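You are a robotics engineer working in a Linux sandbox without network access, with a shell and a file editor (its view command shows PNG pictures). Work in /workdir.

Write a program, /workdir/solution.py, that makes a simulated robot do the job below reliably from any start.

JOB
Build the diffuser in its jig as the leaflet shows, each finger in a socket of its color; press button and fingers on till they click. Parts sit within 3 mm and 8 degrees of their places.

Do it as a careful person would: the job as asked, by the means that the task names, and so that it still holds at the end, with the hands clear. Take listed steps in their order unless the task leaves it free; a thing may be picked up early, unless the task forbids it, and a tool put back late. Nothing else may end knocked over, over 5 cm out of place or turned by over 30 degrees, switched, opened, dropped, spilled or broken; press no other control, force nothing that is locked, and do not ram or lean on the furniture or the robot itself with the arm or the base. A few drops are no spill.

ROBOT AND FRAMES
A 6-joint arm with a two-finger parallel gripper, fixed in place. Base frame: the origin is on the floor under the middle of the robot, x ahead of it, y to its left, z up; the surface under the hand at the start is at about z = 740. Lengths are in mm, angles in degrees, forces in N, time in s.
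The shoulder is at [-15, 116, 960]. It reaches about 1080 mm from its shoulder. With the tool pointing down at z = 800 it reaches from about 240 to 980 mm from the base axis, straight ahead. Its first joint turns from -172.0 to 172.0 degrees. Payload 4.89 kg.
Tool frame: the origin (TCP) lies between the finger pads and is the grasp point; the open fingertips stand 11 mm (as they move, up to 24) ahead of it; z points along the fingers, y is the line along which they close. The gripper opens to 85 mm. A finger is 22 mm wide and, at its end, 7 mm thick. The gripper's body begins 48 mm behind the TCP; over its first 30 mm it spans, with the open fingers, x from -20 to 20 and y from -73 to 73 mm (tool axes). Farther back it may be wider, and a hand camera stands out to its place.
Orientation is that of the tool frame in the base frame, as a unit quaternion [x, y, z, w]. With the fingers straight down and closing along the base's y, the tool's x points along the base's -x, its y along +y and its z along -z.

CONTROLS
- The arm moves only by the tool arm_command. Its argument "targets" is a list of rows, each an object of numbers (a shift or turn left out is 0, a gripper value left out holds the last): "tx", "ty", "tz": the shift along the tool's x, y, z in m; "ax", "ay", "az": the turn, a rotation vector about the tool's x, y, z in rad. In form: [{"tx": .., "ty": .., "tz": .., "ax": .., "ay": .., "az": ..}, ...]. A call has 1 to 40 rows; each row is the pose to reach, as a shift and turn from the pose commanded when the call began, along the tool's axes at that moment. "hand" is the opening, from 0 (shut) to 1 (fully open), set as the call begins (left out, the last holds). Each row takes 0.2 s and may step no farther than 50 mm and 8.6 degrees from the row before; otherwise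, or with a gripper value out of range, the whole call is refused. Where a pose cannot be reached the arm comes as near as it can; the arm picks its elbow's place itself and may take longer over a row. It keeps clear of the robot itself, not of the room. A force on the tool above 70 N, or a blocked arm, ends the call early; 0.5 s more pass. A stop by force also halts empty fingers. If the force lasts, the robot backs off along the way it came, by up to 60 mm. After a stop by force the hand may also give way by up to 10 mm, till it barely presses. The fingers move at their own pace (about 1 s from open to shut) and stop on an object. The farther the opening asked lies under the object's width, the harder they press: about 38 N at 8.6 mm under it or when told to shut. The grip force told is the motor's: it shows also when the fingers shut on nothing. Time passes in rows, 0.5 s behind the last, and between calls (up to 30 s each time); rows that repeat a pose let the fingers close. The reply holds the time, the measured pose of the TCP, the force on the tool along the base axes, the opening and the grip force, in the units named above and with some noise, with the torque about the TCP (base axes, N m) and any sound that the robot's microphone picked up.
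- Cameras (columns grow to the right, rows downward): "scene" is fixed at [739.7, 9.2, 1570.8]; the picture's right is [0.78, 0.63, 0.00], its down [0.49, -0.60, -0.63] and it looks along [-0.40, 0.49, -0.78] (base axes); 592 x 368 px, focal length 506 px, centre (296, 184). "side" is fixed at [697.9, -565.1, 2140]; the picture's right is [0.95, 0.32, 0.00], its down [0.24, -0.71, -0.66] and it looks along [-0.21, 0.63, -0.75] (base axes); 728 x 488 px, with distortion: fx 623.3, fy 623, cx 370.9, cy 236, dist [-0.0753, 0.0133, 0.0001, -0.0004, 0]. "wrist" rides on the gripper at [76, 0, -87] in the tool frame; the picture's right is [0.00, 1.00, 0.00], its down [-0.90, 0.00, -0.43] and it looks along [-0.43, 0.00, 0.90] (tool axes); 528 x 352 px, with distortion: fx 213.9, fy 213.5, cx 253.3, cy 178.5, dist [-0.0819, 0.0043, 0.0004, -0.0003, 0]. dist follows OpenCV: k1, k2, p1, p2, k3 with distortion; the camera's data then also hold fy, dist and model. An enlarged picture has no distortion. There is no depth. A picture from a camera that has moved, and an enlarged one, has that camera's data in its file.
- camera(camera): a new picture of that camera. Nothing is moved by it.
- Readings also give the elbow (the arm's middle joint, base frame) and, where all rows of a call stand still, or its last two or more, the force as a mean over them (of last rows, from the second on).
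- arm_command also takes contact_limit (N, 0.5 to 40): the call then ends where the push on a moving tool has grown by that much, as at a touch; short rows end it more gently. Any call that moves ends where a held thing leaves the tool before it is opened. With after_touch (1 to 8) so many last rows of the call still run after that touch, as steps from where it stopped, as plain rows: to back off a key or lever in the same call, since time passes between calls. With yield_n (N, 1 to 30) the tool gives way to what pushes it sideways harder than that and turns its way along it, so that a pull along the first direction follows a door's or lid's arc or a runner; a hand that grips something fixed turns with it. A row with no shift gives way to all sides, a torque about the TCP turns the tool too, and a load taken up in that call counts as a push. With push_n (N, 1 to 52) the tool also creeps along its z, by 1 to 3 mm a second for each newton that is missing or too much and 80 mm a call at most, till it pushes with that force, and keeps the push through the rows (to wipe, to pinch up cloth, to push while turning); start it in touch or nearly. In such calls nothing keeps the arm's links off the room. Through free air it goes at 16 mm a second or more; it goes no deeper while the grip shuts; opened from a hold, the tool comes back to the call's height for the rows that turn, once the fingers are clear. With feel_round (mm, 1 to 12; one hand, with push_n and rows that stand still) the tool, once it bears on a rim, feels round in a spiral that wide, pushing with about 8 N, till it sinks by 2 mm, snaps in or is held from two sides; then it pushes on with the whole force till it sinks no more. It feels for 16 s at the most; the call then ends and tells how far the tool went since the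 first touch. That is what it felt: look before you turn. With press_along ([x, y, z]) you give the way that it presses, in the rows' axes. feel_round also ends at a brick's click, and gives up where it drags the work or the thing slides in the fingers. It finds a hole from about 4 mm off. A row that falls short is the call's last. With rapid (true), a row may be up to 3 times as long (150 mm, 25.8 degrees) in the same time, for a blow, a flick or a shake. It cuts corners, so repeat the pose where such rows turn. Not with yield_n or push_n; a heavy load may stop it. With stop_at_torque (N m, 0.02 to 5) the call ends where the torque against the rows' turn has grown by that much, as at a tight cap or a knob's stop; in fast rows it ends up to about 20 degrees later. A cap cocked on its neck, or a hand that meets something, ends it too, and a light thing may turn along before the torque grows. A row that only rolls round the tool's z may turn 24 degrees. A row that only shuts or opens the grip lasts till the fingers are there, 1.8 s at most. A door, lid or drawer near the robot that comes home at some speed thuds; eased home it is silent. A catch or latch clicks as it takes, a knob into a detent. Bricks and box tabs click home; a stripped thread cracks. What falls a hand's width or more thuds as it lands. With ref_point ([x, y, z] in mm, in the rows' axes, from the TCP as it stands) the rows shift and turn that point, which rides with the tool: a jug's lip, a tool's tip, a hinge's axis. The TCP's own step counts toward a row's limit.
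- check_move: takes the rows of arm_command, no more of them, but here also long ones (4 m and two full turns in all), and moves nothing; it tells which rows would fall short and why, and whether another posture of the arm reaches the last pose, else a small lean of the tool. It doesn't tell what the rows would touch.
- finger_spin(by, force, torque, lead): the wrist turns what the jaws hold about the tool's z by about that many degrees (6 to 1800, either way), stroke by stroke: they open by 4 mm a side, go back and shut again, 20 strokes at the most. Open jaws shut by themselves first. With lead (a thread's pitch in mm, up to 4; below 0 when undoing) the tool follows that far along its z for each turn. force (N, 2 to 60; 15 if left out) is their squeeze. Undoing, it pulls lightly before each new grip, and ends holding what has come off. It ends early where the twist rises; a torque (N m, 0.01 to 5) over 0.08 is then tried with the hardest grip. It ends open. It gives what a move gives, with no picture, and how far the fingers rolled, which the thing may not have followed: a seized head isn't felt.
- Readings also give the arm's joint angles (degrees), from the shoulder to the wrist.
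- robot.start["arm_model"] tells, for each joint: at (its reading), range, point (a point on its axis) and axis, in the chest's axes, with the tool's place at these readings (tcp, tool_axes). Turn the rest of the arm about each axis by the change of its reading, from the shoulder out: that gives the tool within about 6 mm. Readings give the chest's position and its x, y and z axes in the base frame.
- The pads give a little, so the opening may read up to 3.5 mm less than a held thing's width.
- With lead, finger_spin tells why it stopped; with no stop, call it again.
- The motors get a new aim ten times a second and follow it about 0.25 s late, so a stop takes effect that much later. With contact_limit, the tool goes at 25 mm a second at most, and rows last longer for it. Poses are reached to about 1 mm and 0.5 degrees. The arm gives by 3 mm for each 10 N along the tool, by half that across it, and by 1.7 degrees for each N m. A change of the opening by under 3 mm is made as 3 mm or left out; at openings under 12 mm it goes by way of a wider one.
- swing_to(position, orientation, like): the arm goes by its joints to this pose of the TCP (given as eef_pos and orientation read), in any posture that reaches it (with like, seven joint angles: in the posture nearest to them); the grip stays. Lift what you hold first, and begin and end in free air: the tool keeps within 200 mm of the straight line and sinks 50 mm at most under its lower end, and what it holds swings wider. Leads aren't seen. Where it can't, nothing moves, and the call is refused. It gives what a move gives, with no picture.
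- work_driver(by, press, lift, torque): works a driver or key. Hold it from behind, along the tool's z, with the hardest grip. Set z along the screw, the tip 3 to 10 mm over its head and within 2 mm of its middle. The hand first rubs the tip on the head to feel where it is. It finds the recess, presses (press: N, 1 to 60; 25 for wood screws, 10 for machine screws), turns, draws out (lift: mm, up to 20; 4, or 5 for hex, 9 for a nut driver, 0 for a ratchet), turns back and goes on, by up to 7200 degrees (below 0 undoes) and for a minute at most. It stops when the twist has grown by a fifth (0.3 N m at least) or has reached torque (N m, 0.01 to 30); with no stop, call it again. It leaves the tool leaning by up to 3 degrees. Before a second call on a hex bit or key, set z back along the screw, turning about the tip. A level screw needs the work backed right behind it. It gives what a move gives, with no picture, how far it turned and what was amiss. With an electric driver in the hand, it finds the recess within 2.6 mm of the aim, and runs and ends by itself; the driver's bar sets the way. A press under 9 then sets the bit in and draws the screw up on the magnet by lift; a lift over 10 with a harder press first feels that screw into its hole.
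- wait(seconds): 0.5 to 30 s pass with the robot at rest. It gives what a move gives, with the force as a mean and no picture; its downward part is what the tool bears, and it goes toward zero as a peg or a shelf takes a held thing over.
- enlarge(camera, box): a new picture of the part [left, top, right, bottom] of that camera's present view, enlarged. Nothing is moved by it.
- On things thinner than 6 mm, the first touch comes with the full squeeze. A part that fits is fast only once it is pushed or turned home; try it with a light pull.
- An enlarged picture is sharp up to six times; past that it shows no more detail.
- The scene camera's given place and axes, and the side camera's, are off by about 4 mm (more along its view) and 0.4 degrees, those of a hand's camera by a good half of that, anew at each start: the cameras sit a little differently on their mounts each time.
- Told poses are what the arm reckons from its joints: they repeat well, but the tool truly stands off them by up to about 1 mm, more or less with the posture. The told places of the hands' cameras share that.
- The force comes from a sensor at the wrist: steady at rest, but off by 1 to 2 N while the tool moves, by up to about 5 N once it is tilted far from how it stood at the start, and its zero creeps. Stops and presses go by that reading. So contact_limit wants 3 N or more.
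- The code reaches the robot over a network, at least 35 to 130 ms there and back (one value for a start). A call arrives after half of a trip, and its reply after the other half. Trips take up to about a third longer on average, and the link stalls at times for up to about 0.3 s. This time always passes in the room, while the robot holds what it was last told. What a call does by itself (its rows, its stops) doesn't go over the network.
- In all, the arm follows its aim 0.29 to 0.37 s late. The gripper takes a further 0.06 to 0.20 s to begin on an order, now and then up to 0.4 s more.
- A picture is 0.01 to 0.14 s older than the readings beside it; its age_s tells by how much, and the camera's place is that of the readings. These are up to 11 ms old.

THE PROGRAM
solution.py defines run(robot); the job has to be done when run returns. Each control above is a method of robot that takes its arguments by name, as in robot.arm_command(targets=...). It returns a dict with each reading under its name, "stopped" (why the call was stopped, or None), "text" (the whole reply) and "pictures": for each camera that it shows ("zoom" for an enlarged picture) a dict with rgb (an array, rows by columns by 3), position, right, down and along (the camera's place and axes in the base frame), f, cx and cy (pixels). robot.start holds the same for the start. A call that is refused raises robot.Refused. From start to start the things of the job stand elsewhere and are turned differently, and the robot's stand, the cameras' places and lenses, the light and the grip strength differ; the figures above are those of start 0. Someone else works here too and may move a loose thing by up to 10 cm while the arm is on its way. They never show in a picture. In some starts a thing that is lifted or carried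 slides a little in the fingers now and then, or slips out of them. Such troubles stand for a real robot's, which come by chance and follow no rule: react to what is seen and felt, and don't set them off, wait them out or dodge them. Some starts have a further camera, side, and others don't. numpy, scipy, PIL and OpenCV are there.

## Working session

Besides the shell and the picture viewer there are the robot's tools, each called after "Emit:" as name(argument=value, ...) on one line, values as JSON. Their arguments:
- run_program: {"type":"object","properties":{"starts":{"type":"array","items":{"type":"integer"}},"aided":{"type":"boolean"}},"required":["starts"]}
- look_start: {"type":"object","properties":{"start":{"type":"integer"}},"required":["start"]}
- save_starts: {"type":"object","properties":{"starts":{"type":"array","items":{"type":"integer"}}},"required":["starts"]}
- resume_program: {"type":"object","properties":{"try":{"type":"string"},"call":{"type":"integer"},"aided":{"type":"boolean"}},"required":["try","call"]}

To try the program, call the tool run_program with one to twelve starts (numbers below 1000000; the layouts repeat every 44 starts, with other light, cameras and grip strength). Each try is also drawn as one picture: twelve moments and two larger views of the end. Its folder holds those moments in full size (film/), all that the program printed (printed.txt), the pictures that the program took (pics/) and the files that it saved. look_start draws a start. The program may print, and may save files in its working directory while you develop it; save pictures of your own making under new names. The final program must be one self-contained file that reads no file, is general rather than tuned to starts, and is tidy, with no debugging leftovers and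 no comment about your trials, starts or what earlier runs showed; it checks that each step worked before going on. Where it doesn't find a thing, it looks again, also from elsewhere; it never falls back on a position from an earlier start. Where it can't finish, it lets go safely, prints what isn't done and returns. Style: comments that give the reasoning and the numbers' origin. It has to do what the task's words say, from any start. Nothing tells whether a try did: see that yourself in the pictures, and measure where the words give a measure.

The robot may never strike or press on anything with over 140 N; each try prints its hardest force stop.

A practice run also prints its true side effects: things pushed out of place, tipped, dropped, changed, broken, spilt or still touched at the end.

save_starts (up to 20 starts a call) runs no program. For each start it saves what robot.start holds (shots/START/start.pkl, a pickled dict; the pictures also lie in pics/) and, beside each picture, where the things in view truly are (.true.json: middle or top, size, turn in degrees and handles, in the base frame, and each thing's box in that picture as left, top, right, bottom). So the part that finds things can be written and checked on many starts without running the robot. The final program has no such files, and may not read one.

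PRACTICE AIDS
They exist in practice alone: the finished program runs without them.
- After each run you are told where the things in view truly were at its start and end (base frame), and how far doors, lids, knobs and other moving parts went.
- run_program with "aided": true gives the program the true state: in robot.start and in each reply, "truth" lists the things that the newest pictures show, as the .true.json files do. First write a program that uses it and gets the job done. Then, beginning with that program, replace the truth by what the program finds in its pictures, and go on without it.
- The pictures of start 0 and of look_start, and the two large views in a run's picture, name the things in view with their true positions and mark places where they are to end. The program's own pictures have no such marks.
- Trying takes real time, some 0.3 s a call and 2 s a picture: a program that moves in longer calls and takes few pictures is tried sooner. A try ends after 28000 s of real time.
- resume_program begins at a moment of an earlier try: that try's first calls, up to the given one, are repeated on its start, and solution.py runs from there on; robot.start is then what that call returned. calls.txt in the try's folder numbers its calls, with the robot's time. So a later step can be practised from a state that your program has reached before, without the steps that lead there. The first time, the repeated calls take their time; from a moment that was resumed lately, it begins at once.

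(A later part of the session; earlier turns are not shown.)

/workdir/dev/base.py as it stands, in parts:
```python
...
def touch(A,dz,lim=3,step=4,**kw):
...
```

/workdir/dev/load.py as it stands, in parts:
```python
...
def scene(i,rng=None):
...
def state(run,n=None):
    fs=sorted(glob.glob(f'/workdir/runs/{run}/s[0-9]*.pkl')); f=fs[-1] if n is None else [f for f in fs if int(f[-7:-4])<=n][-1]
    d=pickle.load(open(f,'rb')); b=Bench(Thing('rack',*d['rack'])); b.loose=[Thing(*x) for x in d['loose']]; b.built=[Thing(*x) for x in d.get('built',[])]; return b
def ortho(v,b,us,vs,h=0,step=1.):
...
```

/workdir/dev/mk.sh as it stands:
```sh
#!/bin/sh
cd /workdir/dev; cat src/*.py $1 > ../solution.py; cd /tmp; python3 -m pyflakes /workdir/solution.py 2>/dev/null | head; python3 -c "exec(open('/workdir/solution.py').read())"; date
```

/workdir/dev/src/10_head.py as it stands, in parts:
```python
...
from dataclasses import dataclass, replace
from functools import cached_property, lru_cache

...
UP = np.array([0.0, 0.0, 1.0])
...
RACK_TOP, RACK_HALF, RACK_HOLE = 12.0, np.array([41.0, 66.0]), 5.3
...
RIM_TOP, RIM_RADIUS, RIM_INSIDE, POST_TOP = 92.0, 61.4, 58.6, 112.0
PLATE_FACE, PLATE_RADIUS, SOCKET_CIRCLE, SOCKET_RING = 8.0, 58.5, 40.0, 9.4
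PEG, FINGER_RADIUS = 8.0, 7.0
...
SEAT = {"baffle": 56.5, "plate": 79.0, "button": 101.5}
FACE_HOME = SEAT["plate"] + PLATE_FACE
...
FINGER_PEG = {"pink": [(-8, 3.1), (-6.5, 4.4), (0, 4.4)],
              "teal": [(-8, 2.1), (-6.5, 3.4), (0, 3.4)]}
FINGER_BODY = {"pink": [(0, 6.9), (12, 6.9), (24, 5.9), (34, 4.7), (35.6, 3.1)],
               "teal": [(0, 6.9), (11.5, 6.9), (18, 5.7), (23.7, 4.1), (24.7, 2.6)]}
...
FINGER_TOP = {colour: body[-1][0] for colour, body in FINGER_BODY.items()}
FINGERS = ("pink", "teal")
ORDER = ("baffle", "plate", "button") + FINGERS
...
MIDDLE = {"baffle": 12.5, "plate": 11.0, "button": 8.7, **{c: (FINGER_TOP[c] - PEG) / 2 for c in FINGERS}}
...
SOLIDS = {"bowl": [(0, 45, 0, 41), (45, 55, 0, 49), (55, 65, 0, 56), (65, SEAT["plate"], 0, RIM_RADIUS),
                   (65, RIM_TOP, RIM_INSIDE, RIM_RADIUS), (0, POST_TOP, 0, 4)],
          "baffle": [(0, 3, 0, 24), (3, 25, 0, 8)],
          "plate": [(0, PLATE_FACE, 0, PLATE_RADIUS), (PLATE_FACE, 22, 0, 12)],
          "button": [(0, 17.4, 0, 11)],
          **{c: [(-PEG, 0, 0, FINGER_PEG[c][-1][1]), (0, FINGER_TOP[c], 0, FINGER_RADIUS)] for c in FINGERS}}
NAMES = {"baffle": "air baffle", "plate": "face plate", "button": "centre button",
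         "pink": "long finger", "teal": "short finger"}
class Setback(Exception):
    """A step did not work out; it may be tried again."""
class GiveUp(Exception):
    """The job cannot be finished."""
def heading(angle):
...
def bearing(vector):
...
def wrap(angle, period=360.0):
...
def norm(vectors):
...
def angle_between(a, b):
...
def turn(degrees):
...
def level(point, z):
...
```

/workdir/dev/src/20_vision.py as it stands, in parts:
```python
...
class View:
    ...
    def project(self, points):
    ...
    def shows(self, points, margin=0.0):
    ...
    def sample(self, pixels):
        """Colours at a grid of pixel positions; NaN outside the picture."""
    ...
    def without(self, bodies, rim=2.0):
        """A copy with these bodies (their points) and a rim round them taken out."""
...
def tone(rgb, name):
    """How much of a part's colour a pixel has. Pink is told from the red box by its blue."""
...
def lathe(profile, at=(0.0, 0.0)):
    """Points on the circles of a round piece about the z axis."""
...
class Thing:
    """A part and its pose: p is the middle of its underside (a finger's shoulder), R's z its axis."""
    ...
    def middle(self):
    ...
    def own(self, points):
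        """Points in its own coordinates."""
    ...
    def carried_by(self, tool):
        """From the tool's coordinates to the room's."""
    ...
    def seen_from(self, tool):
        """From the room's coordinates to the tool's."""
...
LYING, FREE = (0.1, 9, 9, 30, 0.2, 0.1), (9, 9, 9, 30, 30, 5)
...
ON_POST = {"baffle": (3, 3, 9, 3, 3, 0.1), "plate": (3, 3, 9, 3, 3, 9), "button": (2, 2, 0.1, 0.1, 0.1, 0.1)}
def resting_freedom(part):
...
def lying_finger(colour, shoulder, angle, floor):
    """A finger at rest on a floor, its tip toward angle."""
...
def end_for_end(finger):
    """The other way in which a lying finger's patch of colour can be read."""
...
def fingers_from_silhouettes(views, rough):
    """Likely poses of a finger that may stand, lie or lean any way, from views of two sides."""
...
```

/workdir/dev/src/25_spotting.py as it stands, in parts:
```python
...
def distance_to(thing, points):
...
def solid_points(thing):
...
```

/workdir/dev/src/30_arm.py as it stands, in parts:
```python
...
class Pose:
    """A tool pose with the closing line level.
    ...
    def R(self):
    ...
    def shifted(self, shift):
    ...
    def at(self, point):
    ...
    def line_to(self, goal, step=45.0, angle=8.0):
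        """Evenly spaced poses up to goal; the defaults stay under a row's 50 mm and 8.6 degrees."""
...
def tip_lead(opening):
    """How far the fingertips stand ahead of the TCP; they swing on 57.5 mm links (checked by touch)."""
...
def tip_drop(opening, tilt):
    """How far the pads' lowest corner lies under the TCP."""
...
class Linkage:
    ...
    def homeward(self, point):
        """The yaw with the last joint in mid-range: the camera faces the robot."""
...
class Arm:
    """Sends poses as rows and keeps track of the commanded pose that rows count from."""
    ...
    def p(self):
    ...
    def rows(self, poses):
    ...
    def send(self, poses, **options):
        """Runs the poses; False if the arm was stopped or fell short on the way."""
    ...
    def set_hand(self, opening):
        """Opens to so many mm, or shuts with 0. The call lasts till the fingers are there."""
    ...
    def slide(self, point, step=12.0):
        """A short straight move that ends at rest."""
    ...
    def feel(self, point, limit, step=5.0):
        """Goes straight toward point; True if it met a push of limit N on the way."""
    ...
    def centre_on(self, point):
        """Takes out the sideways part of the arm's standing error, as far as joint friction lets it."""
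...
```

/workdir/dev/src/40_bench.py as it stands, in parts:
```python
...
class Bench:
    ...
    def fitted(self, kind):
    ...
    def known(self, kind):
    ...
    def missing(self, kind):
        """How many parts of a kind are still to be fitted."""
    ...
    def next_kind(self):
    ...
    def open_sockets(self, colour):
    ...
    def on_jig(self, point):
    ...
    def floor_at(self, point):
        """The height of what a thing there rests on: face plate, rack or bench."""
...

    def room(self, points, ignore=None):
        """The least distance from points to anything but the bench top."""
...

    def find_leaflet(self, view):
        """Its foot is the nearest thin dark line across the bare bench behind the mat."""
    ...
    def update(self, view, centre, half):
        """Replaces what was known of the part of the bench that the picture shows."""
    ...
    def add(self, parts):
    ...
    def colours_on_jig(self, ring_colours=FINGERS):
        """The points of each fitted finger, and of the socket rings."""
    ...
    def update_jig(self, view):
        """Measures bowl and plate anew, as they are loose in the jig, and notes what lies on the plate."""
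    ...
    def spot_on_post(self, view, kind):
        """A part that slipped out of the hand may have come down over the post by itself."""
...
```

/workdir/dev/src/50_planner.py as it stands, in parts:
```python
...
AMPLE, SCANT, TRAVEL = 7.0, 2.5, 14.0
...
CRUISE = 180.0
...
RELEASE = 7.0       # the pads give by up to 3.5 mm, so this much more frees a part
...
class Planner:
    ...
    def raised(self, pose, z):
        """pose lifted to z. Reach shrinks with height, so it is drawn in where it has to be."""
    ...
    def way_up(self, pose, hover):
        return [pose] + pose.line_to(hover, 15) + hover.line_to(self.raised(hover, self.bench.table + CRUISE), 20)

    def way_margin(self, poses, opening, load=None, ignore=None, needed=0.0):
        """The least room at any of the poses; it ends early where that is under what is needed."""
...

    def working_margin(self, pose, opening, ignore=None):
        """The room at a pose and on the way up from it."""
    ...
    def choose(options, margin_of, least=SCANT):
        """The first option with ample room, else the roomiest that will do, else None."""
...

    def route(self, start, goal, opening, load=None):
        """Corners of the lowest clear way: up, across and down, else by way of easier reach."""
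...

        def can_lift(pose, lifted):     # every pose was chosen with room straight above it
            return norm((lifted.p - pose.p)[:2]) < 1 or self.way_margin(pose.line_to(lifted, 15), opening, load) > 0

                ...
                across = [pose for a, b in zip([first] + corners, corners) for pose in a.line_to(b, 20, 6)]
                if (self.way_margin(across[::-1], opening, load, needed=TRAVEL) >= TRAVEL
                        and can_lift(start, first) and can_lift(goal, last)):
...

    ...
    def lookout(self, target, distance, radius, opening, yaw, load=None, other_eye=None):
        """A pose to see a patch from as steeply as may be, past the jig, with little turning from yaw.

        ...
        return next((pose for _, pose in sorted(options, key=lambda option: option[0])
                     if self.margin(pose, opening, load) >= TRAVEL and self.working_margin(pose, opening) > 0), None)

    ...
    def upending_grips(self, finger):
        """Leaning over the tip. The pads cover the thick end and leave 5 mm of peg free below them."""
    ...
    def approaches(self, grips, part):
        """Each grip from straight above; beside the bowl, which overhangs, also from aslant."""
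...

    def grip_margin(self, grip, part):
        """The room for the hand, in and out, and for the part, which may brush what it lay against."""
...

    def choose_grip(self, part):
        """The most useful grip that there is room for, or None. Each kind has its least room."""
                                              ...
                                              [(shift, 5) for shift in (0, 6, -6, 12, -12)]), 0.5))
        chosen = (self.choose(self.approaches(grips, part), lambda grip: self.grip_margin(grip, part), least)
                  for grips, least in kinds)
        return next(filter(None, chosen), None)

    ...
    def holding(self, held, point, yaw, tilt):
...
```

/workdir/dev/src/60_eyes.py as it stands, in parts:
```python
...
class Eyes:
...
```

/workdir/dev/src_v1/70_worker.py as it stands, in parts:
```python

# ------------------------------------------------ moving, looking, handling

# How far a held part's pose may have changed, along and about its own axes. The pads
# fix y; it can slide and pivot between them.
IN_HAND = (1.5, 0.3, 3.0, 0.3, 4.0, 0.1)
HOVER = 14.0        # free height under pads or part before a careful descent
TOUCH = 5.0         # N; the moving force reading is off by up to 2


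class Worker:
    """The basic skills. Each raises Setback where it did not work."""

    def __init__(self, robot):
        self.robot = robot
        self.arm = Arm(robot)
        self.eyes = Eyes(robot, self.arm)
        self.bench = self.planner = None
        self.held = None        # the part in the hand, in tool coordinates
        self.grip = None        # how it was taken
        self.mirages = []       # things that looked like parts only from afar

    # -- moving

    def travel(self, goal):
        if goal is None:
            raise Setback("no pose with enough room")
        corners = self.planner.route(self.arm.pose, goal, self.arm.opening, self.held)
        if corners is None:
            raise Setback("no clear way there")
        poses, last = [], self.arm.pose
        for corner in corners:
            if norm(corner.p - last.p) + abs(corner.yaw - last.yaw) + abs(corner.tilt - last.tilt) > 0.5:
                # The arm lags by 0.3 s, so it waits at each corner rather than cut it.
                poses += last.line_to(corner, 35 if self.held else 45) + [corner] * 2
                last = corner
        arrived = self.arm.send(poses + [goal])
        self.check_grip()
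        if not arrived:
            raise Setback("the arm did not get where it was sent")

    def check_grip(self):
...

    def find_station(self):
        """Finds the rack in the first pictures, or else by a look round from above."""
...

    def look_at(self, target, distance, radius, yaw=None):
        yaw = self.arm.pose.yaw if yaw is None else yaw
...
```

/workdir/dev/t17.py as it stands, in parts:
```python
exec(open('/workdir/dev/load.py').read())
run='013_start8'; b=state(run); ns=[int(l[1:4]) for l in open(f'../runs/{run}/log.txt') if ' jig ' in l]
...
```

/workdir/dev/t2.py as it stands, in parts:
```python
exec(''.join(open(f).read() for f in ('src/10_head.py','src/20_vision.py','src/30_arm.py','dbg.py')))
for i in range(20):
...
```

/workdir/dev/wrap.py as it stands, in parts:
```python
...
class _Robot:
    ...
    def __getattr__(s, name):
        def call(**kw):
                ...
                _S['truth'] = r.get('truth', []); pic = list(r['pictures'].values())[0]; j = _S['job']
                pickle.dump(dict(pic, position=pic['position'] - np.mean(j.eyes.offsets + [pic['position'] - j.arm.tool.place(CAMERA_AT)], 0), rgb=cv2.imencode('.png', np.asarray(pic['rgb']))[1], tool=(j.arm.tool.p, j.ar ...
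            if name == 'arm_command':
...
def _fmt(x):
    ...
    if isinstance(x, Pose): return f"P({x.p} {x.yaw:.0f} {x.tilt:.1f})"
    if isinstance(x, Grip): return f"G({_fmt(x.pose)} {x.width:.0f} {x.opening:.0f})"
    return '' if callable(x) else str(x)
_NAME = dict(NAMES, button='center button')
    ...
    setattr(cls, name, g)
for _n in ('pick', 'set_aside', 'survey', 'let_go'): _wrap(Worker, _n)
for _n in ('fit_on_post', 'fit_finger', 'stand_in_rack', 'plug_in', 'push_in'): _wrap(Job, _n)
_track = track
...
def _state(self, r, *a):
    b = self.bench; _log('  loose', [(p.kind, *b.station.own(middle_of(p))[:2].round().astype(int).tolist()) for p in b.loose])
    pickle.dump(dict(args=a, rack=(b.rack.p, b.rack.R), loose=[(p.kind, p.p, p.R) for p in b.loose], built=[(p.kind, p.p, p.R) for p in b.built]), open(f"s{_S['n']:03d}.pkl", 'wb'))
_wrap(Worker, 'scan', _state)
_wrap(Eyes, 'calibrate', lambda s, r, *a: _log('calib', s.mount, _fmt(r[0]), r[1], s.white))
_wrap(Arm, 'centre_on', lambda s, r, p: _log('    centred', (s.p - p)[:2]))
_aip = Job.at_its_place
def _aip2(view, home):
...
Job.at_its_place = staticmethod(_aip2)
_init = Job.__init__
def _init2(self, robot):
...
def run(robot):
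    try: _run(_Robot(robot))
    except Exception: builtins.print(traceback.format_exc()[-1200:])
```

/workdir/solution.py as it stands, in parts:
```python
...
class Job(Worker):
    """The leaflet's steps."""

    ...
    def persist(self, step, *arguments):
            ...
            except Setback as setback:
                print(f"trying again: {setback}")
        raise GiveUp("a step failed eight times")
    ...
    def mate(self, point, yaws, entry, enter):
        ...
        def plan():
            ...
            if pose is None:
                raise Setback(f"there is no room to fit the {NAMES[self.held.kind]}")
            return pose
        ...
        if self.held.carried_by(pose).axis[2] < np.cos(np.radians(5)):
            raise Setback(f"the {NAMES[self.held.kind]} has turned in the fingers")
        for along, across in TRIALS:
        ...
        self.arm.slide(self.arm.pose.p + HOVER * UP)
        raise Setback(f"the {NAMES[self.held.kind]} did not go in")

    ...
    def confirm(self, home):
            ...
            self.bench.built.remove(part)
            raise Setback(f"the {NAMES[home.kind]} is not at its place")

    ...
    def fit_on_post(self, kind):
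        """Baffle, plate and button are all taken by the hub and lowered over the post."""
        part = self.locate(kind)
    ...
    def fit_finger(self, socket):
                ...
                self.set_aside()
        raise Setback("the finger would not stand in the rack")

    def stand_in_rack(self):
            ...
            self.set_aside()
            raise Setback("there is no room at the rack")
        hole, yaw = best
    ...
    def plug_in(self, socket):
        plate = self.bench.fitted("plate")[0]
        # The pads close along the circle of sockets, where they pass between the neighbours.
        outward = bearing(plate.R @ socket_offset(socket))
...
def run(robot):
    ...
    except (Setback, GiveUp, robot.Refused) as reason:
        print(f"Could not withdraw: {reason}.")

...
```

```bash
cd /workdir/dev; python3 - <<'EOF'
s=open('src/70_worker.py').read()
i=s.index('    def find_station(self):'); j=s.index('    def look_at(self')
calib=s[i:j]
open('src/70_worker.py','w').write('''

# ------------------------------------------------ moving, looking, handling

# How far a held part's pose may have changed, along and about its own axes. The pads fix y.
# It slides downward between them, which in a hand that swings may be along x as well.
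HELD_UPRIGHT, HELD_LEANING = (0.5, 0.3, 4, 0.3, 3, 0.1), (2.5, 0.3, 3, 0.3, 4, 0.1)
HELD_PLATE = (1.5, 1.5, 3, 4, 4, 4)
TOUCH = 5.0         # N; the moving force reading is off by up to 2
# Places in the station's frame from which the bench is searched: all round the jig; then
# in between and farther out, under the bowl between the jig's legs, and on the bowl.
SURVEY = [(150, -190, 0), (150, 50, 0), (0, 115, 0), (-130, 50, 0), (-110, -190, 0)]
NOOKS = [(0, -300, 0), (0, -110, 0), (-170, -60, 0), (-80, 120, 0), (80, 120, 0), (280, -40, 0), (280, -280, 0),
         (50, -50, 0), (50, 50, 0), (-50, 50, 0), (-50, -50, 0), (0, 0, FACE_HOME)]


class Worker:
    """The basic skills. Each raises Setback where it did not work."""

    def __init__(self, robot):
        self.robot = robot
        self.arm = Arm(robot)
        self.eyes = Eyes(robot, self.arm)
        self.bench = self.planner = None
        self.held = None        # the part in the hand, in tool coordinates
        self.grip = None        # how it was taken
        self.lost_at = None     # where to look first for a part that went astray

    # -- moving

    def travel(self, goal):
        if goal is None:
            raise Setback("no pose with enough room")
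        corners = self.planner.route(self.arm.pose, goal, self.arm.opening, self.held)
        if corners is None:
            raise Setback("no clear way there")
        poses, last = [], self.arm.pose
        for corner in corners:
            if norm(corner.p - last.p) + abs(corner.yaw - last.yaw) + abs(corner.tilt - last.tilt) > 0.5:
                # The arm lags by 0.3 s, so it waits at each corner rather than cut it.
                poses += last.line_to(corner, 35 if self.held else 45) + [corner] * 2
                last = corner
        arrived = self.arm.send(poses + [goal])
        self.check_grip()
        if not arrived:
            raise Setback("the arm did not get where it was sent")

    def check_grip(self):
        if self.held and self.arm.width < self.arm.opening - 4:
            lost, self.held = self.held.carried_by(self.arm.tool), None
            self.lost_at = level(lost.p, self.bench.floor_at(lost.p))
            self.arm.set_hand(self.arm.opening)     # until it opens, the robot stops every move
            self.arm.slide(self.arm.pose.p + HOVER * UP)
            raise Setback(f"the {NAMES[lost.kind]} slipped out of the hand")

    # -- looking

'''+calib+'''    def look_at(self, target, distance, radius, yaw=None, other_eye=None):
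        yaw = self.arm.pose.yaw if yaw is None else yaw
        self.travel(self.planner.lookout(target, distance, radius, self.arm.opening, yaw, self.held, other_eye))

    def look_into_bowl(self, yaw=None):
        """Brings what is known of the jig up to date. Gives the picture."""
        bench, kind = self.bench, self.bench.next_kind()
        self.look_at(bench.bowl.p + RIM_TOP * UP, 190, 50, yaw)
        view = self.eyes.close_up(Thing("plate", bench.bowl.p + RIM_TOP * UP, np.eye(3)))
        bench.update_jig(view)
        if kind in ON_POST and not bench.known(kind):
            bench.add(bench.spot_on_post(view, kind))
        return view

    def scan(self, centre, radius):
        """Brings the list of loose parts up to date round a point."""
        view = self.eyes.patch(centre, radius)
        if view.shows(self.bench.station.place(np.array([(-120.0, 220, 0), (120, 220, 0)]))).all():
            self.bench.find_leaflet(view)
        self.bench.update(view, centre, 1.3 * radius)

    def survey(self, place):
        """A wide look round a place. One that cannot be got at is left to the looks beside it."""
        with contextlib.suppress(Setback):
            if self.bench.on_jig(place):
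                self.look_into_bowl()
            else:
                self.look_at(place, 340, 20, self.arm.linkage.homeward(place))
                self.scan(place, 210)

    def search(self, kind):
        """Looks from place to place till all parts of a kind are accounted for."""
        bench, near, self.lost_at = self.bench, self.lost_at, None
        places = list(bench.station.place(np.array(SURVEY + NOOKS)))
        if near is not None:
            places = sorted([near] + places, key=lambda place: norm((place - near)[:2]))
        for place in places:
            self.survey(place)
            if len(bench.known(kind)) >= bench.missing(kind):
                return
        if not bench.known(kind):
            bench.mirages.clear()
            raise Setback(f"no {NAMES[kind]} was found")

    def locate(self, kind, effort=lambda part: 0):
        """A fresh, exact pose of a loose part; someone may have moved it since it was last seen."""
        bench = self.bench
        for _ in range(6):
            if self.lost_at is not None or not bench.known(kind):
                self.search(kind)
            target = min(bench.known(kind), key=effort).middle
            if bench.on_jig(target):
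                self.look_into_bowl()
            else:
                self.look_at(level(target, bench.table), 250, 50 if kind == "plate" else 24)
                self.scan(level(target, bench.table), 130)
            part = min(bench.known(kind), key=lambda part: norm(part.middle - target), default=None)
            exact = part and norm((part.middle - target)[:2]) < 25 and self.measure(part)
            if exact:
                return exact
        raise Setback(f"no {NAMES[kind]} was recognised from close by")

    def measure(self, part):
        """The exact pose of a loose part that is before the camera, or None if it is no such part."""
        bench, view = self.bench, self.eyes.close_up(part, 12)
        guesses = [part] if part.upright else [part, end_for_end(part)]
        exact = max((track([view], guess, resting_freedom(guess)) for guess in guesses), key=lambda fit: fit.match)
        enough = 0.6
        if part.kind in FINGERS and (exact.match < 0.85 or not bench.rests_plainly(exact)):
            exact, enough = self.study(part, view, exact), 0.5
        bench.loose.remove(part)
        if exact.match < enough:
            bench.mirages.append(part)
            return None
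        bench.loose.append(exact)
        return exact

    def study(self, rough, view, plain):
        """A finger's pose from two sides, for one that may lean on something; plain is the one view's answer."""
        self.look_at(rough.middle, 200, 15, other_eye=view.p)
        others = [solid_points(part) for part in self.bench.known(rough.kind) if part is not rough]
        views = [picture.without(others + self.bench.colours_on_jig([rough.kind]), 1.5)
                 for picture in (view, self.eyes.close_up(rough, 20))]
        plain = track(views, plain, resting_freedom(plain))
        free = [track(views, guess, FREE) for guess in [plain] + fingers_from_silhouettes(views, rough)]
        # A freer fit always matches a little better.
        return max([plain] + free, key=lambda fit: fit.match + 0.1 * (fit is plain))

    def see_in_hand(self):
        """Measures how the part sits in the fingers now."""
        tool = self.arm.tool
        expected = self.held.carried_by(tool)
        view = self.eyes.close_up(expected)
        swung = abs(self.arm.pose.tilt - self.grip.pose.tilt) > 20
        freedom = HELD_PLATE if expected.kind == "plate" else HELD_LEANING if swung else HELD_UPRIGHT
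        near, far = (track([view], expected, freedom, spans) for spans in ((1.5, 0.8, 0.6), (6, 3, 1.5, 0.8, 0.6)))
        seen = far if far.match > near.match + 0.1 else near
        # A small change is as likely the picture's error as a real one.
        if seen.match > 0.5 and (norm(seen.p - expected.p) > 1.0 or angle_between(seen.axis, expected.axis) > 3):
            self.held = seen.seen_from(tool)

    # -- handling

    def pick(self, part):
        arm, grip = self.arm, self.planner.choose_grip(part)
        if grip is None:
            self.planner.tried.clear()
            raise Setback(f"there is no room to take the {NAMES[part.kind]}")
        self.planner.tried.append(grip.pose)
        arm.set_hand(grip.opening)
        self.travel(grip.hover)
        there = track([self.eyes.close_up(part)], part, resting_freedom(part), (2.0, 1.0, 0.8))
        if there.match < 0.35 or norm(there.middle - part.middle) > 3:
            raise Setback(f"the {NAMES[part.kind]} is no longer where it was")
        if arm.feel(grip.pose.p, TOUCH) and arm.p[2] > grip.pose.p[2] + 1.5:
            arm.slide(grip.hover.p)
            raise Setback(f"the hand touched something on its way to the {NAMES[part.kind]}")
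        arm.centre_on(grip.pose.p)
        arm.set_hand(0)
        if not grip.widths[0] < arm.width < grip.widths[1]:
            arm.set_hand(grip.opening)
            arm.slide(grip.hover.p)
            raise Setback(f"the fingers did not close on the {NAMES[part.kind]}")
        self.bench.loose.remove(part)
        self.planner.tried.clear()
        self.held, self.grip = between_pads(part.seen_from(arm.tool), arm.width), grip
        arm.slide(grip.hover.p, 8)
        self.check_grip()

    def let_go(self, rise):
        """Opens just enough to come free, and draws straight up."""
        self.held = None
        self.arm.set_hand(self.arm.opening + RELEASE)
        self.arm.slide(self.arm.pose.p + rise * UP)

    def set_aside(self):
        """Puts the held part down in the open, as it lay; a finger so that it can be upended."""
        planner, table, tilt = self.planner, self.bench.table, self.grip.pose.tilt
        as_taken = self.held.carried_by(self.grip.pose.at(np.zeros(3)))
        height = max(-solid_points(as_taken)[:, 2].min(), tip_drop(14, tilt))
        lies = as_taken.kind in FINGERS and not as_taken.upright

        def laid(pose):
            part = self.held.carried_by(pose)
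            return lying_finger(part.kind, part.p, bearing(part.axis), table) if lies else part

        def margin(pose):
            room = planner.working_margin(pose, self.arm.opening + RELEASE)
            return min(room, planner.working_margin(planner.upending_grips(laid(pose))[0].pose, 25) - 6) if lies else room

        poses = (planner.pose(level(spot, table + height), self.arm.pose.yaw + turned, tilt)
                 for spot in planner.free_spots(self.held) for turned in sorted(range(-180, 180, 20), key=abs))
        # With its tip toward the robot a finger is easiest to upend.
        pose = planner.choose((pose for pose in poses if not lies
                               or abs(wrap(bearing(laid(pose).axis) - self.arm.linkage.homeward(pose.p))) < 50), margin)
        if pose is None:
            raise GiveUp("there is no free place on the bench")
        self.travel(pose.shifted(22 * UP))
        self.arm.feel(pose.p - 6 * UP, TOUCH - 1, 3)
        self.check_grip()
        self.bench.loose.append(laid(pose))
        self.let_go(45)
''')
s=open('src/40_bench.py').read()
s=s.replace('''    def room(self, points''','''    def rests_plainly(self, finger):
        """Is it all on the bench, or all on the rack? Only then one picture tells its pose."""
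        floors = {self.floor_at(finger.place(height * UP)) for height in (-PEG, FINGER_TOP[finger.kind])}
        return len(floors) == 1 and not self.on_jig(finger.middle)

    def room(self, points''')
open('src/40_bench.py','w').write(s)
EOF
cat > src/80_job.py <<'EOF'


# ------------------------------------------------------------------ the job

PRESS = 26.0        # N; button and fingers click home at under 20
# Where to try next if a part meets the rim of its hole, in the hand's axes: along the pads
# first, since they fix the other direction. The chamfers take in 1.5 mm to each side.
TRIALS = [(0, 0), (2, 0), (-2, 0), (0, 2), (0, -2), (4, 0), (-4, 0)]
# A peg that stops this far under the rim is in its hole; the chamfer alone gives 1.5 mm.
PEG_IN = 2.8


class Job(Worker):
    """The leaflet's steps."""

    def build(self):
        self.persist(self.find_station)
        for place in self.bench.station.place(np.array(SURVEY)):
            self.survey(place)
        self.persist(self.look_into_bowl)
        while kind := self.bench.next_kind():
            self.persist(self.fit_finger if kind in FINGERS else self.fit_on_post, kind)
            print(f"{NAMES[kind]} fitted")
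        self.persist(self.inspect)

    def persist(self, step, *arguments):
        for _ in range(10):
            try:
                self.put_back()
                return step(*arguments)
            except Setback as setback:
                print(f"trying again: {setback}")
        raise GiveUp("a step failed ten times")

    def put_back(self):
        """Frees the hand: a finger that was taken upright goes into the rack, all else on the bench."""
        if self.held and self.held.kind in FINGERS and not self.grip.shifting and abs(upright_tilt(self.held)) < 20:
            with contextlib.suppress(Setback):
                self.stand_in_rack()
        if self.held:
            self.set_aside()

    def withdraw(self):
        self.put_back()
        front = self.bench.station.place(np.array([0.0, -230.0, 280.0]))
        self.travel(self.planner.pose(front, self.arm.pose.yaw))

    def undone(self):
        """The names of the parts that are not fitted."""
        return [NAMES[kind] for kind in ORDER for _ in range(self.bench.missing(kind) if self.bench else 1)]

    # -- mating

    def mate(self, point, yaws, entry, depth, aside=None):
        """Lowers the held part, upright, toward point till it is so deep in its mate.

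        yaws gives the hand's possible headings. The rim is met entry mm over point. A part
        may have slid in the pads unseen, so after a miss the height of the rim is felt on
        the bare top, aside from the hole.
        """
        def plan():
            poses = (self.planner.holding(self.held, point, yaw, upright_tilt(self.held)) for yaw in yaws())
            pose = self.planner.choose(poses, lambda pose: self.planner.working_margin(
                pose.shifted(PEG * UP), self.arm.opening + RELEASE, self.bench.bowl if entry > 30 else None))
            if pose is None:
                raise Setback(f"there is no room to fit the {NAMES[self.held.kind]}")
            return pose

        # From 30 mm up the camera sees a finger clear of its socket's ring, which has the same colour.
        self.travel(plan().shifted((entry + 30) * UP))
        self.see_in_hand()
        pose = plan()
        if angle_between(self.held.carried_by(pose).axis, UP) > 5:
            raise Setback(f"the {NAMES[self.held.kind]} has turned in the fingers")
        shifts = [along * heading(pose.yaw) + across * heading(pose.yaw + 90) for along, across in TRIALS]
        if aside is not None:
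            shifts[1:1] = [aside, shifts[0]]
        rim = pose.p[2] + entry
        for shift in shifts:
            stop = self.touch_down(pose.shifted(shift), rim + PEG)
            if shift is aside:
                rim = stop
            elif stop < rim - depth:
                return
            self.arm.slide(level(self.arm.pose.p, max(rim, stop) + PEG + 3))
        self.arm.slide(self.arm.pose.p + HOVER * UP)
        raise Setback(f"the {NAMES[self.held.kind]} did not go in")

    def touch_down(self, aim, height):
        """From a height over aim down to a light touch. Gives the height of the stop."""
        arm, ready = self.arm, aim.at(level(aim.p, height))
        arm.send(arm.pose.line_to(ready, 8) + [ready] * 2)
        arm.centre_on(aim.p)
        self.check_grip()
        arm.feel(level(arm.pose.p, aim.p[2] - 10), TOUCH, 2)
        self.check_grip()
        return arm.p[2]

    def press(self, force=PRESS):
        """Straight down, in short rows. 15 mm cover the last of the way and the arm's give."""
        if not self.arm.clicked:
            self.arm.feel(self.arm.pose.p - 15 * UP, force, 1.5)
            self.check_grip()

    def press_home(self, home):
        """Presses on a part's top with the shut fingertips, where the pads' friction was not enough."""
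        arm, top = self.arm, home.place((SOLIDS[home.kind][-1][1] + tip_lead(0)) * UP)
        arm.set_hand(0)
        yaws = self.yaws_near_home(bearing(home.p - self.bench.bowl.p) + np.arange(0, 360, 90))
        self.bench.loose = [part for part in self.bench.loose if norm(part.p - home.p) > 10]
        pose = self.planner.choose((self.planner.pose(top, yaw) for yaw in yaws),
                                   lambda pose: self.planner.working_margin(pose, 0))
        self.travel(pose and pose.shifted(30 * UP))
        arm.clicked = False
        if abs(self.touch_down(pose, top[2] + HOVER) - top[2]) < 5:
            self.press(PRESS + 6)
        is_down = abs(arm.p[2] - top[2]) < 3.5
        arm.slide(arm.pose.p + 30 * UP)
        if not (arm.clicked or is_down):
            raise Setback(f"the {NAMES[home.kind]} does not click home")

    def true_up(self):
        """Turns the plate back to its heading by the finger that has just clicked in.

        The bowl turns easily in the jig, so every finger can leave it a degree or two off.
        """
        arm, centre = self.arm, self.bench.fitted("plate")[0].p
        spoke = self.held.carried_by(arm.tool).p - centre
        error = np.clip(wrap(bearing(spoke) - bearing(self.bench.home("plate").R[:, 0]), 60), -5, 5)
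        if abs(error) > 1.5:
            goal = Pose(centre + turn(-error * UP) @ (arm.pose.p - centre), arm.pose.yaw - error, arm.pose.tilt)
            arm.send(arm.pose.line_to(goal, 1) + [goal] * 2)

    def yaws_near_home(self, angles):
        home = self.arm.linkage.homeward(self.bench.bowl.p)
        return sorted(angles, key=lambda angle: abs(wrap(angle - home)))

    # -- checking

    def confirm(self, home):
        """Counts a part as fitted only once it is seen at its place."""
        self.bench.built.append(home)       # the hand has to keep off it already
        try:
            view = self.look_into_bowl()
            if home.kind in FINGERS:
                there = socket_filled(view, self.bench.built[-1])
            else:
                seen = track([view], home, ON_POST[home.kind])
                there = seen.match > 0.4 and sits_at(seen, home)
            if not there:
                raise Setback(f"the {NAMES[home.kind]} is not at its place")
        except Setback:
            self.lost_at = self.bench.built.pop().p
            raise

    def inspect(self):
        view, bench = self.look_into_bowl(), self.bench
        whole = all(socket_filled(view, bench.socket(index)) for index in range(6))
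        if not (whole and sits_at(bench.fitted("plate")[0], bench.home("plate"))):
            raise GiveUp("the finished diffuser does not look like the leaflet's")

    # -- the steps

    def fit_on_post(self, kind):
        """Baffle, plate and button are all taken by the hub and lowered over the post."""
        part, arm = self.locate(kind), self.arm
        home, entry = self.bench.home(kind), POST_TOP - SEAT[kind]

        def yaws():
            if kind != "plate":
                return self.yaws_near_home(arm.linkage.homeward(home.p) + np.arange(0, 360, 30))
            first = arm.pose.yaw + bearing(home.R[:, 0]) - bearing(self.held.carried_by(arm.pose).R[:, 0])
            return self.yaws_near_home(first + np.arange(0, 360, 120))

        arm.clicked = False
        if sits_at(part, home):
            self.bench.loose.remove(part)
        else:
            self.pick(part)
            self.mate(home.p, yaws, entry, max(entry - 10, 4))
            if kind == "button":
                self.press()
            self.let_go(entry + 20)
        self.lost_at = home.p
        if kind == "button" and not arm.clicked:
            self.press_home(home)
        self.lost_at = None
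        self.confirm(home)

    def fit_finger(self, colour):
        """Takes a finger through as many stages as it needs: into the open, the rack, a socket."""
        def effort(finger):
            """One that is on the plate or the rack is in the others' way."""
            grip = self.planner.choose_grip(finger)
            return grip is None, -self.bench.floor_at(finger.middle), bool(grip and grip.shifting)

        for _ in range(6):
            finger = self.locate(colour, effort)
            for socket in self.bench.open_sockets(colour):
                if sits_at(finger, socket, 2):
                    self.press_home(socket)
                    return self.confirm(socket)
            self.pick(finger)
            if self.grip.shifting:
                self.set_aside()
            elif abs(upright_tilt(self.held)) > 3:
                self.stand_in_rack()
            else:
                return self.plug_in()
        raise Setback("the finger would not stand in the rack")

    def stand_in_rack(self):
        """A leaning pad's corner meets the rack first; the finger drops the last 3 mm by itself."""
        bench, planner, colour, tilt = self.bench, self.planner, self.held.kind, upright_tilt(self.held)
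        holes = [hole for hole in bench.holes
                 if all(distance_to(part, hole) > 30 for part in bench.loose if part.middle[2] > hole[2])]
        options = ((hole, self.arm.pose.yaw + turned) for turned in sorted(range(-180, 180, 15), key=abs) for hole in holes)
        best = planner.choose(options, lambda option: planner.working_margin(
            planner.holding(self.held, option[0] + 14 * UP, option[1], tilt), self.arm.opening + RELEASE) - 6)
        if best is None:
            raise Setback("there is no room at the rack")
        hole, yaw = best
        inward = level(bench.rack.p - hole, 0)
        self.mate(hole, lambda: [yaw], PEG, PEG_IN, 14 * inward / norm(inward))
        bench.loose.append(Thing(colour, hole, np.eye(3)))
        self.let_go(45)

    def plug_in(self):
        """The pads close along the circle of sockets, where they pass between the neighbours."""
        bench, arm, colour = self.bench, self.arm, self.held.kind

        def next_socket():
            """Where something lies on the plate, the socket farthest from it."""
            socket = max(bench.open_sockets(colour),
                         key=lambda socket: min([50] + [distance_to(part, socket.p) for part in bench.loose]))
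            outward = bearing(socket.p - bench.bowl.p)
            return socket, outward, self.yaws_near_home([outward, outward + 180])

        self.look_into_bowl(self.planner.pose(bench.bowl.p, next_socket()[2][0]).yaw)
        socket, outward, yaws = next_socket()
        arm.clicked = False
        self.mate(socket.p, lambda: yaws, PEG, PEG_IN, 10 * heading(outward))
        self.press()
        if arm.clicked:
            self.true_up()
        self.let_go(45)
        self.lost_at = socket.p
        if not arm.clicked:
            self.press_home(socket)
        self.lost_at = None
        self.confirm(socket)


def sits_at(part, home, slack=1.0):
    """The task's measure, 3 mm and 8 degrees. The plate repeats every 120 degrees; all else is round."""
    turned = wrap(bearing(part.R[:, 0]) - bearing(home.R[:, 0]), 120) * (part.kind == "plate")
    return norm(part.p - home.p) < 3 * slack and max(angle_between(part.axis, home.axis), abs(turned)) < 8 * slack


def run(robot):
    job = Job(robot)
    try:
        job.build()
    except (Setback, GiveUp, robot.Refused) as reason:
        print(f"Stopped: {reason}. Not fitted: {', '.join(job.undone()) or 'nothing'}.")
    try:
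        if job.bench:
            job.withdraw()
    except (Setback, GiveUp, robot.Refused) as reason:
        print(f"Could not withdraw: {reason}.")
EOF
python3 - <<'EOF'
s=open('/workdir/dev/wrap.py').read()
s=s.replace("G({_fmt(x.pose)} {x.width:.0f} {x.opening:.0f})","G({_fmt(x.pose)} open {x.opening:.0f} {'shift' if x.shifting else ''} way {(x.hover.p - x.pose.p).round()})")
s=s.replace("for _n in ('pick', 'set_aside', 'survey', 'let_go')","for _n in ('pick', 'set_aside', 'survey', 'let_go', 'search', 'study')")
s=s.replace("'plug_in', 'push_in')","'plug_in', 'press_home', 'true_up', 'touch_down')")
s=s.replace("middle_of(p)","p.middle").replace("_wrap(Worker, 'scan', _state)","_wrap(Worker, 'scan', _state)\n_wrap(Bench, 'update_jig', lambda s, r, v: _state(_S['job'], r))")
s=s.replace("    return '' if callable(x) else str(x)","    return '' if callable(x) or isinstance(x, View) else str(x)")
s=s.replace("width=j.arm.width, mount","width=j.arm.width, held=j.held and (j.held.kind, j.held.p, j.held.R), mount")
s=s.replace("rack=(b.rack.p, b.rack.R),","rack=(b.rack.p, b.rack.R), bowl=b.bowl.p, foot=b.foot,")
i=s.index('_aip = Job'); j=s.index('_init = Job.__init__')
s=s[:i]+'''_sf = socket_filled
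def socket_filled(view, home):
    r = _sf(view, home); m = [float(np.nanmedian(tone(view.sample(view.project(home.place(lathe([(0, radius)])))[None]), home.kind))) for radius in (1.0, SOCKET_RING - 1)]
    _S.setdefault('sf', []).append(round(m[0] / m[1], 2))
    if r or m[0] / m[1] > .25: _log('  mouth/ring', round(m[0] / m[1], 2), r, _truth(home))
    return r
_pick = Worker.pick
def _pick2(self, part):
    g = self.planner.choose_grip(part); _log('  grip', _fmt(g)); return _pick(self, part)
Worker.pick = _pick2
'''+s[j:]
s=s.replace("    except Exception: builtins.print(traceback.format_exc()[-1200:])","    except Exception: builtins.print(traceback.format_exc()[-1200:])\n    _log('ratios', sorted(_S.get('sf', [])))")
open('/workdir/dev/wrap.py','w').write(s)
s=open('/workdir/dev/load.py').read()
s=s.replace("b.built=[Thing(*x) for x in d.get('built',[])]; return b","b.built=[Thing(*x) for x in d.get('built',[])]; b.foot=d.get('foot',b.foot); b.bowl.p=d.get('bowl',b.bowl.p); return b")
open('/workdir/dev/load.py','w').write(s)
EOF
./mk.sh wrap.py; python3 --version; python3 -m pyflakes --version
```

```text
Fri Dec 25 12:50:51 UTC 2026
Python 3.13.15
python3.13: No module named pyflakes
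```

```bash
cd /workdir/dev; cat > t4.py <<'EOF'
exec(open('/workdir/dev/load.py').read())
import collections
from multiprocessing import Pool
def job(a):
    i,rep=a; rng=np.random.default_rng(i*100+rep); out=[]
    s,b,P=scene(i,rng); b.loose=[p for p in b.loose if p.kind in FINGERS]; b.foot=(rng.uniform(-.09,.09),185)
    for f in b.loose:
        if f.upright or b.room(solid_points(f),f)<1: continue
        build(b,5); t=time.time(); g=P.choose_grip(f); t=time.time()-t
        out.append((i,b.station.own(f.middle)[:2].round(),round(wrap(bearing(f.axis)+45)),round(norm((f.p-P.linkage.base)[:2])),g,t,g and P.grip_margin(g,f)))
    return out
C=collections.Counter(); T=[]
for out in Pool(8).map(job,[(i,r) for i in range(20) for r in range(5)]):
    for i,p,a,r,g,t,m in out:
        T.append(t)
        if g is None or m<SCANT: print(i,p,a,r,m and round(m,1),g and (g.pose.tilt,round(g.opening)))
        C['none' if g is None else 'direct' if not g.shifting else ('shift',abs(g.pose.tilt))]+=1
print(C); print(np.percentile(T,[50,90,99,100]))
EOF
nproc; time python3 t4.py
```

```text
2
18 [ 95. -49.] -114 636 2.1 (-13, 48)
Counter({'direct': 282, ('shift', 0): 212, ('shift', 6): 49, ('shift', 13): 23, ('shift', 32): 8, ('shift', 22): 3})
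[ 0.14  1.69 12.4  20.72]
real	1m15.577s
user	2m26.281s
sys	0m0.235s
```

```bash
cd /workdir/dev; python3 - <<'EOF'
def sub(f,a,b,n=1):
    s=open(f).read(); assert s.count(a)>=1,(f,a); open(f,'w').write(s.replace(a,b,n))
s=open('src/50_planner.py').read()
i=s.index('    def way_margin('); j=s.index('    def route(')
s=s[:i]+'''    def way_margin(self, poses, opening, needed, load=None, ignore=None):
        """The least room at any of the poses; it ends early where that is under what is needed."""
        least = np.inf
        for pose in poses:
            least = min(least, self.margin(pose, opening, load, ignore))
            if least < needed:
                break
        return least

    def working_margin(self, pose, opening, needed, ignore=None):
        """The room at a pose and on the way up from it."""
        return self.way_margin(self.way_up(pose, pose.shifted(45 * UP)), opening, needed, ignore=ignore)

    @staticmethod
    def choose(options, margin_of, least=SCANT, ample=AMPLE):
        """The first option with ample room, else the roomiest that will do, else None."""
        best = None
        for option in options:
            margin = margin_of(option, least)
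            if margin >= ample:
                return option
            if margin >= least:
                best, least = option, margin + 0.5
        return best

'''+s[j:]
s=s.replace('''        return [pose] + pose.line_to(hover, 15) + hover.line_to(self.raised(hover, self.bench.table + CRUISE), 20)
''','''        yield pose
        yield from pose.line_to(hover, 15)
        yield from hover.line_to(self.raised(hover, self.bench.table + CRUISE), 20)
''')
s=s.replace("self.way_margin(pose.line_to(lifted, 15), opening, load) > 0","self.way_margin(pose.line_to(lifted, 15), opening, 0, load) > 0")
s=s.replace("self.way_margin(across[::-1], opening, load, needed=TRAVEL)","self.way_margin(across[::-1], opening, TRAVEL, load)")
s=s.replace("self.working_margin(pose, opening) > 0), None)","self.working_margin(pose, opening, 0) > 0), None)")
i=s.index('    def grip_margin('); j=s.index('    def choose_grip(')
s=s[:i]+'''    def grip_margin(self, part, grip, needed):
        """The hand's room, in and out. The part only has to come free; it may brush what it lay against."""
        margin = self.way_margin(self.way_up(grip.pose, grip.hover), grip.opening, needed, ignore=part)
        if margin < needed:
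            return margin
        load = solid_points(part.seen_from(grip.pose))
        lifted = [pose.place(load) for pose in self.way_up(grip.pose, grip.hover)][1:]
        return margin if self.bench.room(np.concatenate(lifted), part) > -2 else -np.inf

'''+s[j:]
s=s.replace('''self.choose(self.approaches(grips, part), lambda grip: self.grip_margin(grip, part), least)
                  for grips, least in kinds)''','''self.choose(self.approaches(grips, part), partial(self.grip_margin, part), least)
                  for grips, least in kinds)''')
open('src/50_planner.py','w').write(s)
sub('src/10_head.py','cached_property, lru_cache','cached_property, lru_cache, partial')
sub('src/70_worker.py','''        def margin(pose):
            room = planner.working_margin(pose, self.arm.opening + RELEASE)
            return min(room, planner.working_margin(planner.upending_grips(laid(pose))[0].pose, 25) - 6) if lies else room
''','''        def margin(pose, needed):
            room = planner.working_margin(pose, self.arm.opening + RELEASE, needed)
            if not lies or room < needed:
                return room
            # It may roll a little, so the next grip is given 6 mm to spare.
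            return min(room, planner.working_margin(planner.upending_grips(laid(pose))[0].pose, 25, needed + 6) - 6)
''')
sub('src/80_job.py','''lambda pose: self.planner.working_margin(
                pose.shifted(PEG * UP), self.arm.opening + RELEASE, self.bench.bowl''','''lambda pose, needed: self.planner.working_margin(
                pose.shifted(PEG * UP), self.arm.opening + RELEASE, needed, self.bench.bowl''')
sub('src/80_job.py','lambda pose: self.planner.working_margin(pose, 0))','lambda pose, needed: self.planner.working_margin(pose, 0, needed))')
sub('src/80_job.py','''lambda option: planner.working_margin(
            planner.holding(self.held, option[0] + 14 * UP, option[1], tilt), self.arm.opening + RELEASE) - 6)''','''lambda option, needed: planner.working_margin(
            planner.holding(self.held, option[0] + 14 * UP, option[1], tilt), self.arm.opening + RELEASE, needed),
            SCANT + 6, AMPLE + 6)''')
sub('t4.py','P.grip_margin(g,f)','P.grip_margin(f,g,0)')
EOF
time python3 t4.py
cat > t7.py <<'EOF'
exec(open('/workdir/dev/load.py').read())
import collections
from multiprocessing import Pool
mode=sys.argv[1]
def job(k):
    rng=np.random.default_rng(k)
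    i=rng.integers(20); s,b,P=scene(i,rng); b.loose=[]; b.foot=(rng.uniform(-.09,.09),185); build(b,k%6)
    c=FINGERS[k%6//3]; a=rng.uniform(0,360); floor=740.
    if mode=='bench':
        m=b.station.place(np.array([rng.uniform(-200,260),rng.uniform(-140,135),0]))
        if norm(m-b.bowl.p)<90: return
    elif mode=='jig': m=b.bowl.p+rng.uniform(50,90)*heading(rng.uniform(0,360))
    elif mode=='plate': m=b.bowl.p+rng.uniform(20,52)*heading(rng.uniform(0,360)); floor+=FACE_HOME
    elif mode=='rack': m=b.rack.place(np.array([rng.uniform(-35,35),rng.uniform(-60,60),0])); floor+=RACK_TOP
    f=lying_finger(c,m-MIDDLE[c]*heading(a),a,floor)
    if k%7==0: f=Thing(c,level(m,floor+PEG),np.eye(3))
    if b.room(f.place(lathe(FINGER_BODY[c]+FINGER_PEG[c])[::3]))<-.5: return
    b.loose=[f]; t=time.time(); g=P.choose_grip(f); t=time.time()-t
    return (i,k%6,b.station.own(m)[:2].round(),round(norm((m-b.bowl.p)[:2])),'up' if f.upright else round(wrap(a-bearing(m-b.bowl.p),180)),round(norm((f.p-P.linkage.base)[:2]))),g,t,g and P.grip_margin(f,g,0)
C=collections.Counter(); T=[]
for r in filter(None,Pool(2).map(job,range(int(sys.argv[2])),5)):
    d,g,t,m=r; T.append(t)
    if g is None: print(*d)
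    C['none' if g is None else 'direct' if not g.shifting else 'shift' if m>=SCANT else 'tight']+=1
print(mode,dict(C),np.percentile(T,[50,90,99,100]))
EOF
for m in bench jig plate rack; do python3 t7.py $m 300; done
```

```text
18 [ 95. -49.] -114 636 2.1 (-13, 48)
Counter({'direct': 282, ('shift', 0): 212, ('shift', 6): 49, ('shift', 13): 23, ('shift', 32): 8, ('shift', 22): 3})
[ 0.13  0.66  8.28 18.5 ]
bench {'direct': 94, 'shift': 119} [0.02 0.15 0.86 1.59]
19 4 [16. 52.] 55 -38 694
12 4 [26. 50.] 57 up 834
11 4 [-52.  36.] 63 -80 862
19 3 [ 24. -51.] 56 -70 584
16 0 [-47. -29.] 55 80 698
5 3 [-45.  37.] 58 up 802
8 5 [ 17. -55.] 58 up 668
6 0 [-43. -33.] 54 up 688
8 1 [42. 36.] 55 49 745
1 3 [35. 36.] 50 up 758
17 3 [-49. -28.] 56 46 719
11 4 [55. 23.] 59 -7 823
14 0 [-26.  48.] 54 -55 844
17 4 [-36.  37.] 52 58 785
4 3 [-36.  46.] 58 up 832
15 3 [-46.  25.] 52 80 740
2 1 [-19.  66.] 69 -20 883
13 1 [41. 33.] 53 69 819
jig {'direct': 37, 'shift': 135, 'tight': 10, 'none': 18} [1.02 3.93 8.72 9.94]
13 3 [-2. 21.] 21 66 799
9 3 [-22.  -6.] 23 -72 809
19 4 [-17. -17.] 24 56 623
16 5 [38. -2.] 38 -36 718
plate {'direct': 29, 'shift': 96, 'tight': 16, 'none': 4} [0.92 3.06 3.71 3.86]
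rack {'direct': 43, 'shift': 257} [0.22 1.76 1.95 2.31]
real	0m45.078s
user	1m26.602s
sys	0m0.179s
```

```bash
cd /workdir/dev; ./mk.sh wrap.py
```

```text
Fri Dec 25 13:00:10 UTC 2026
```

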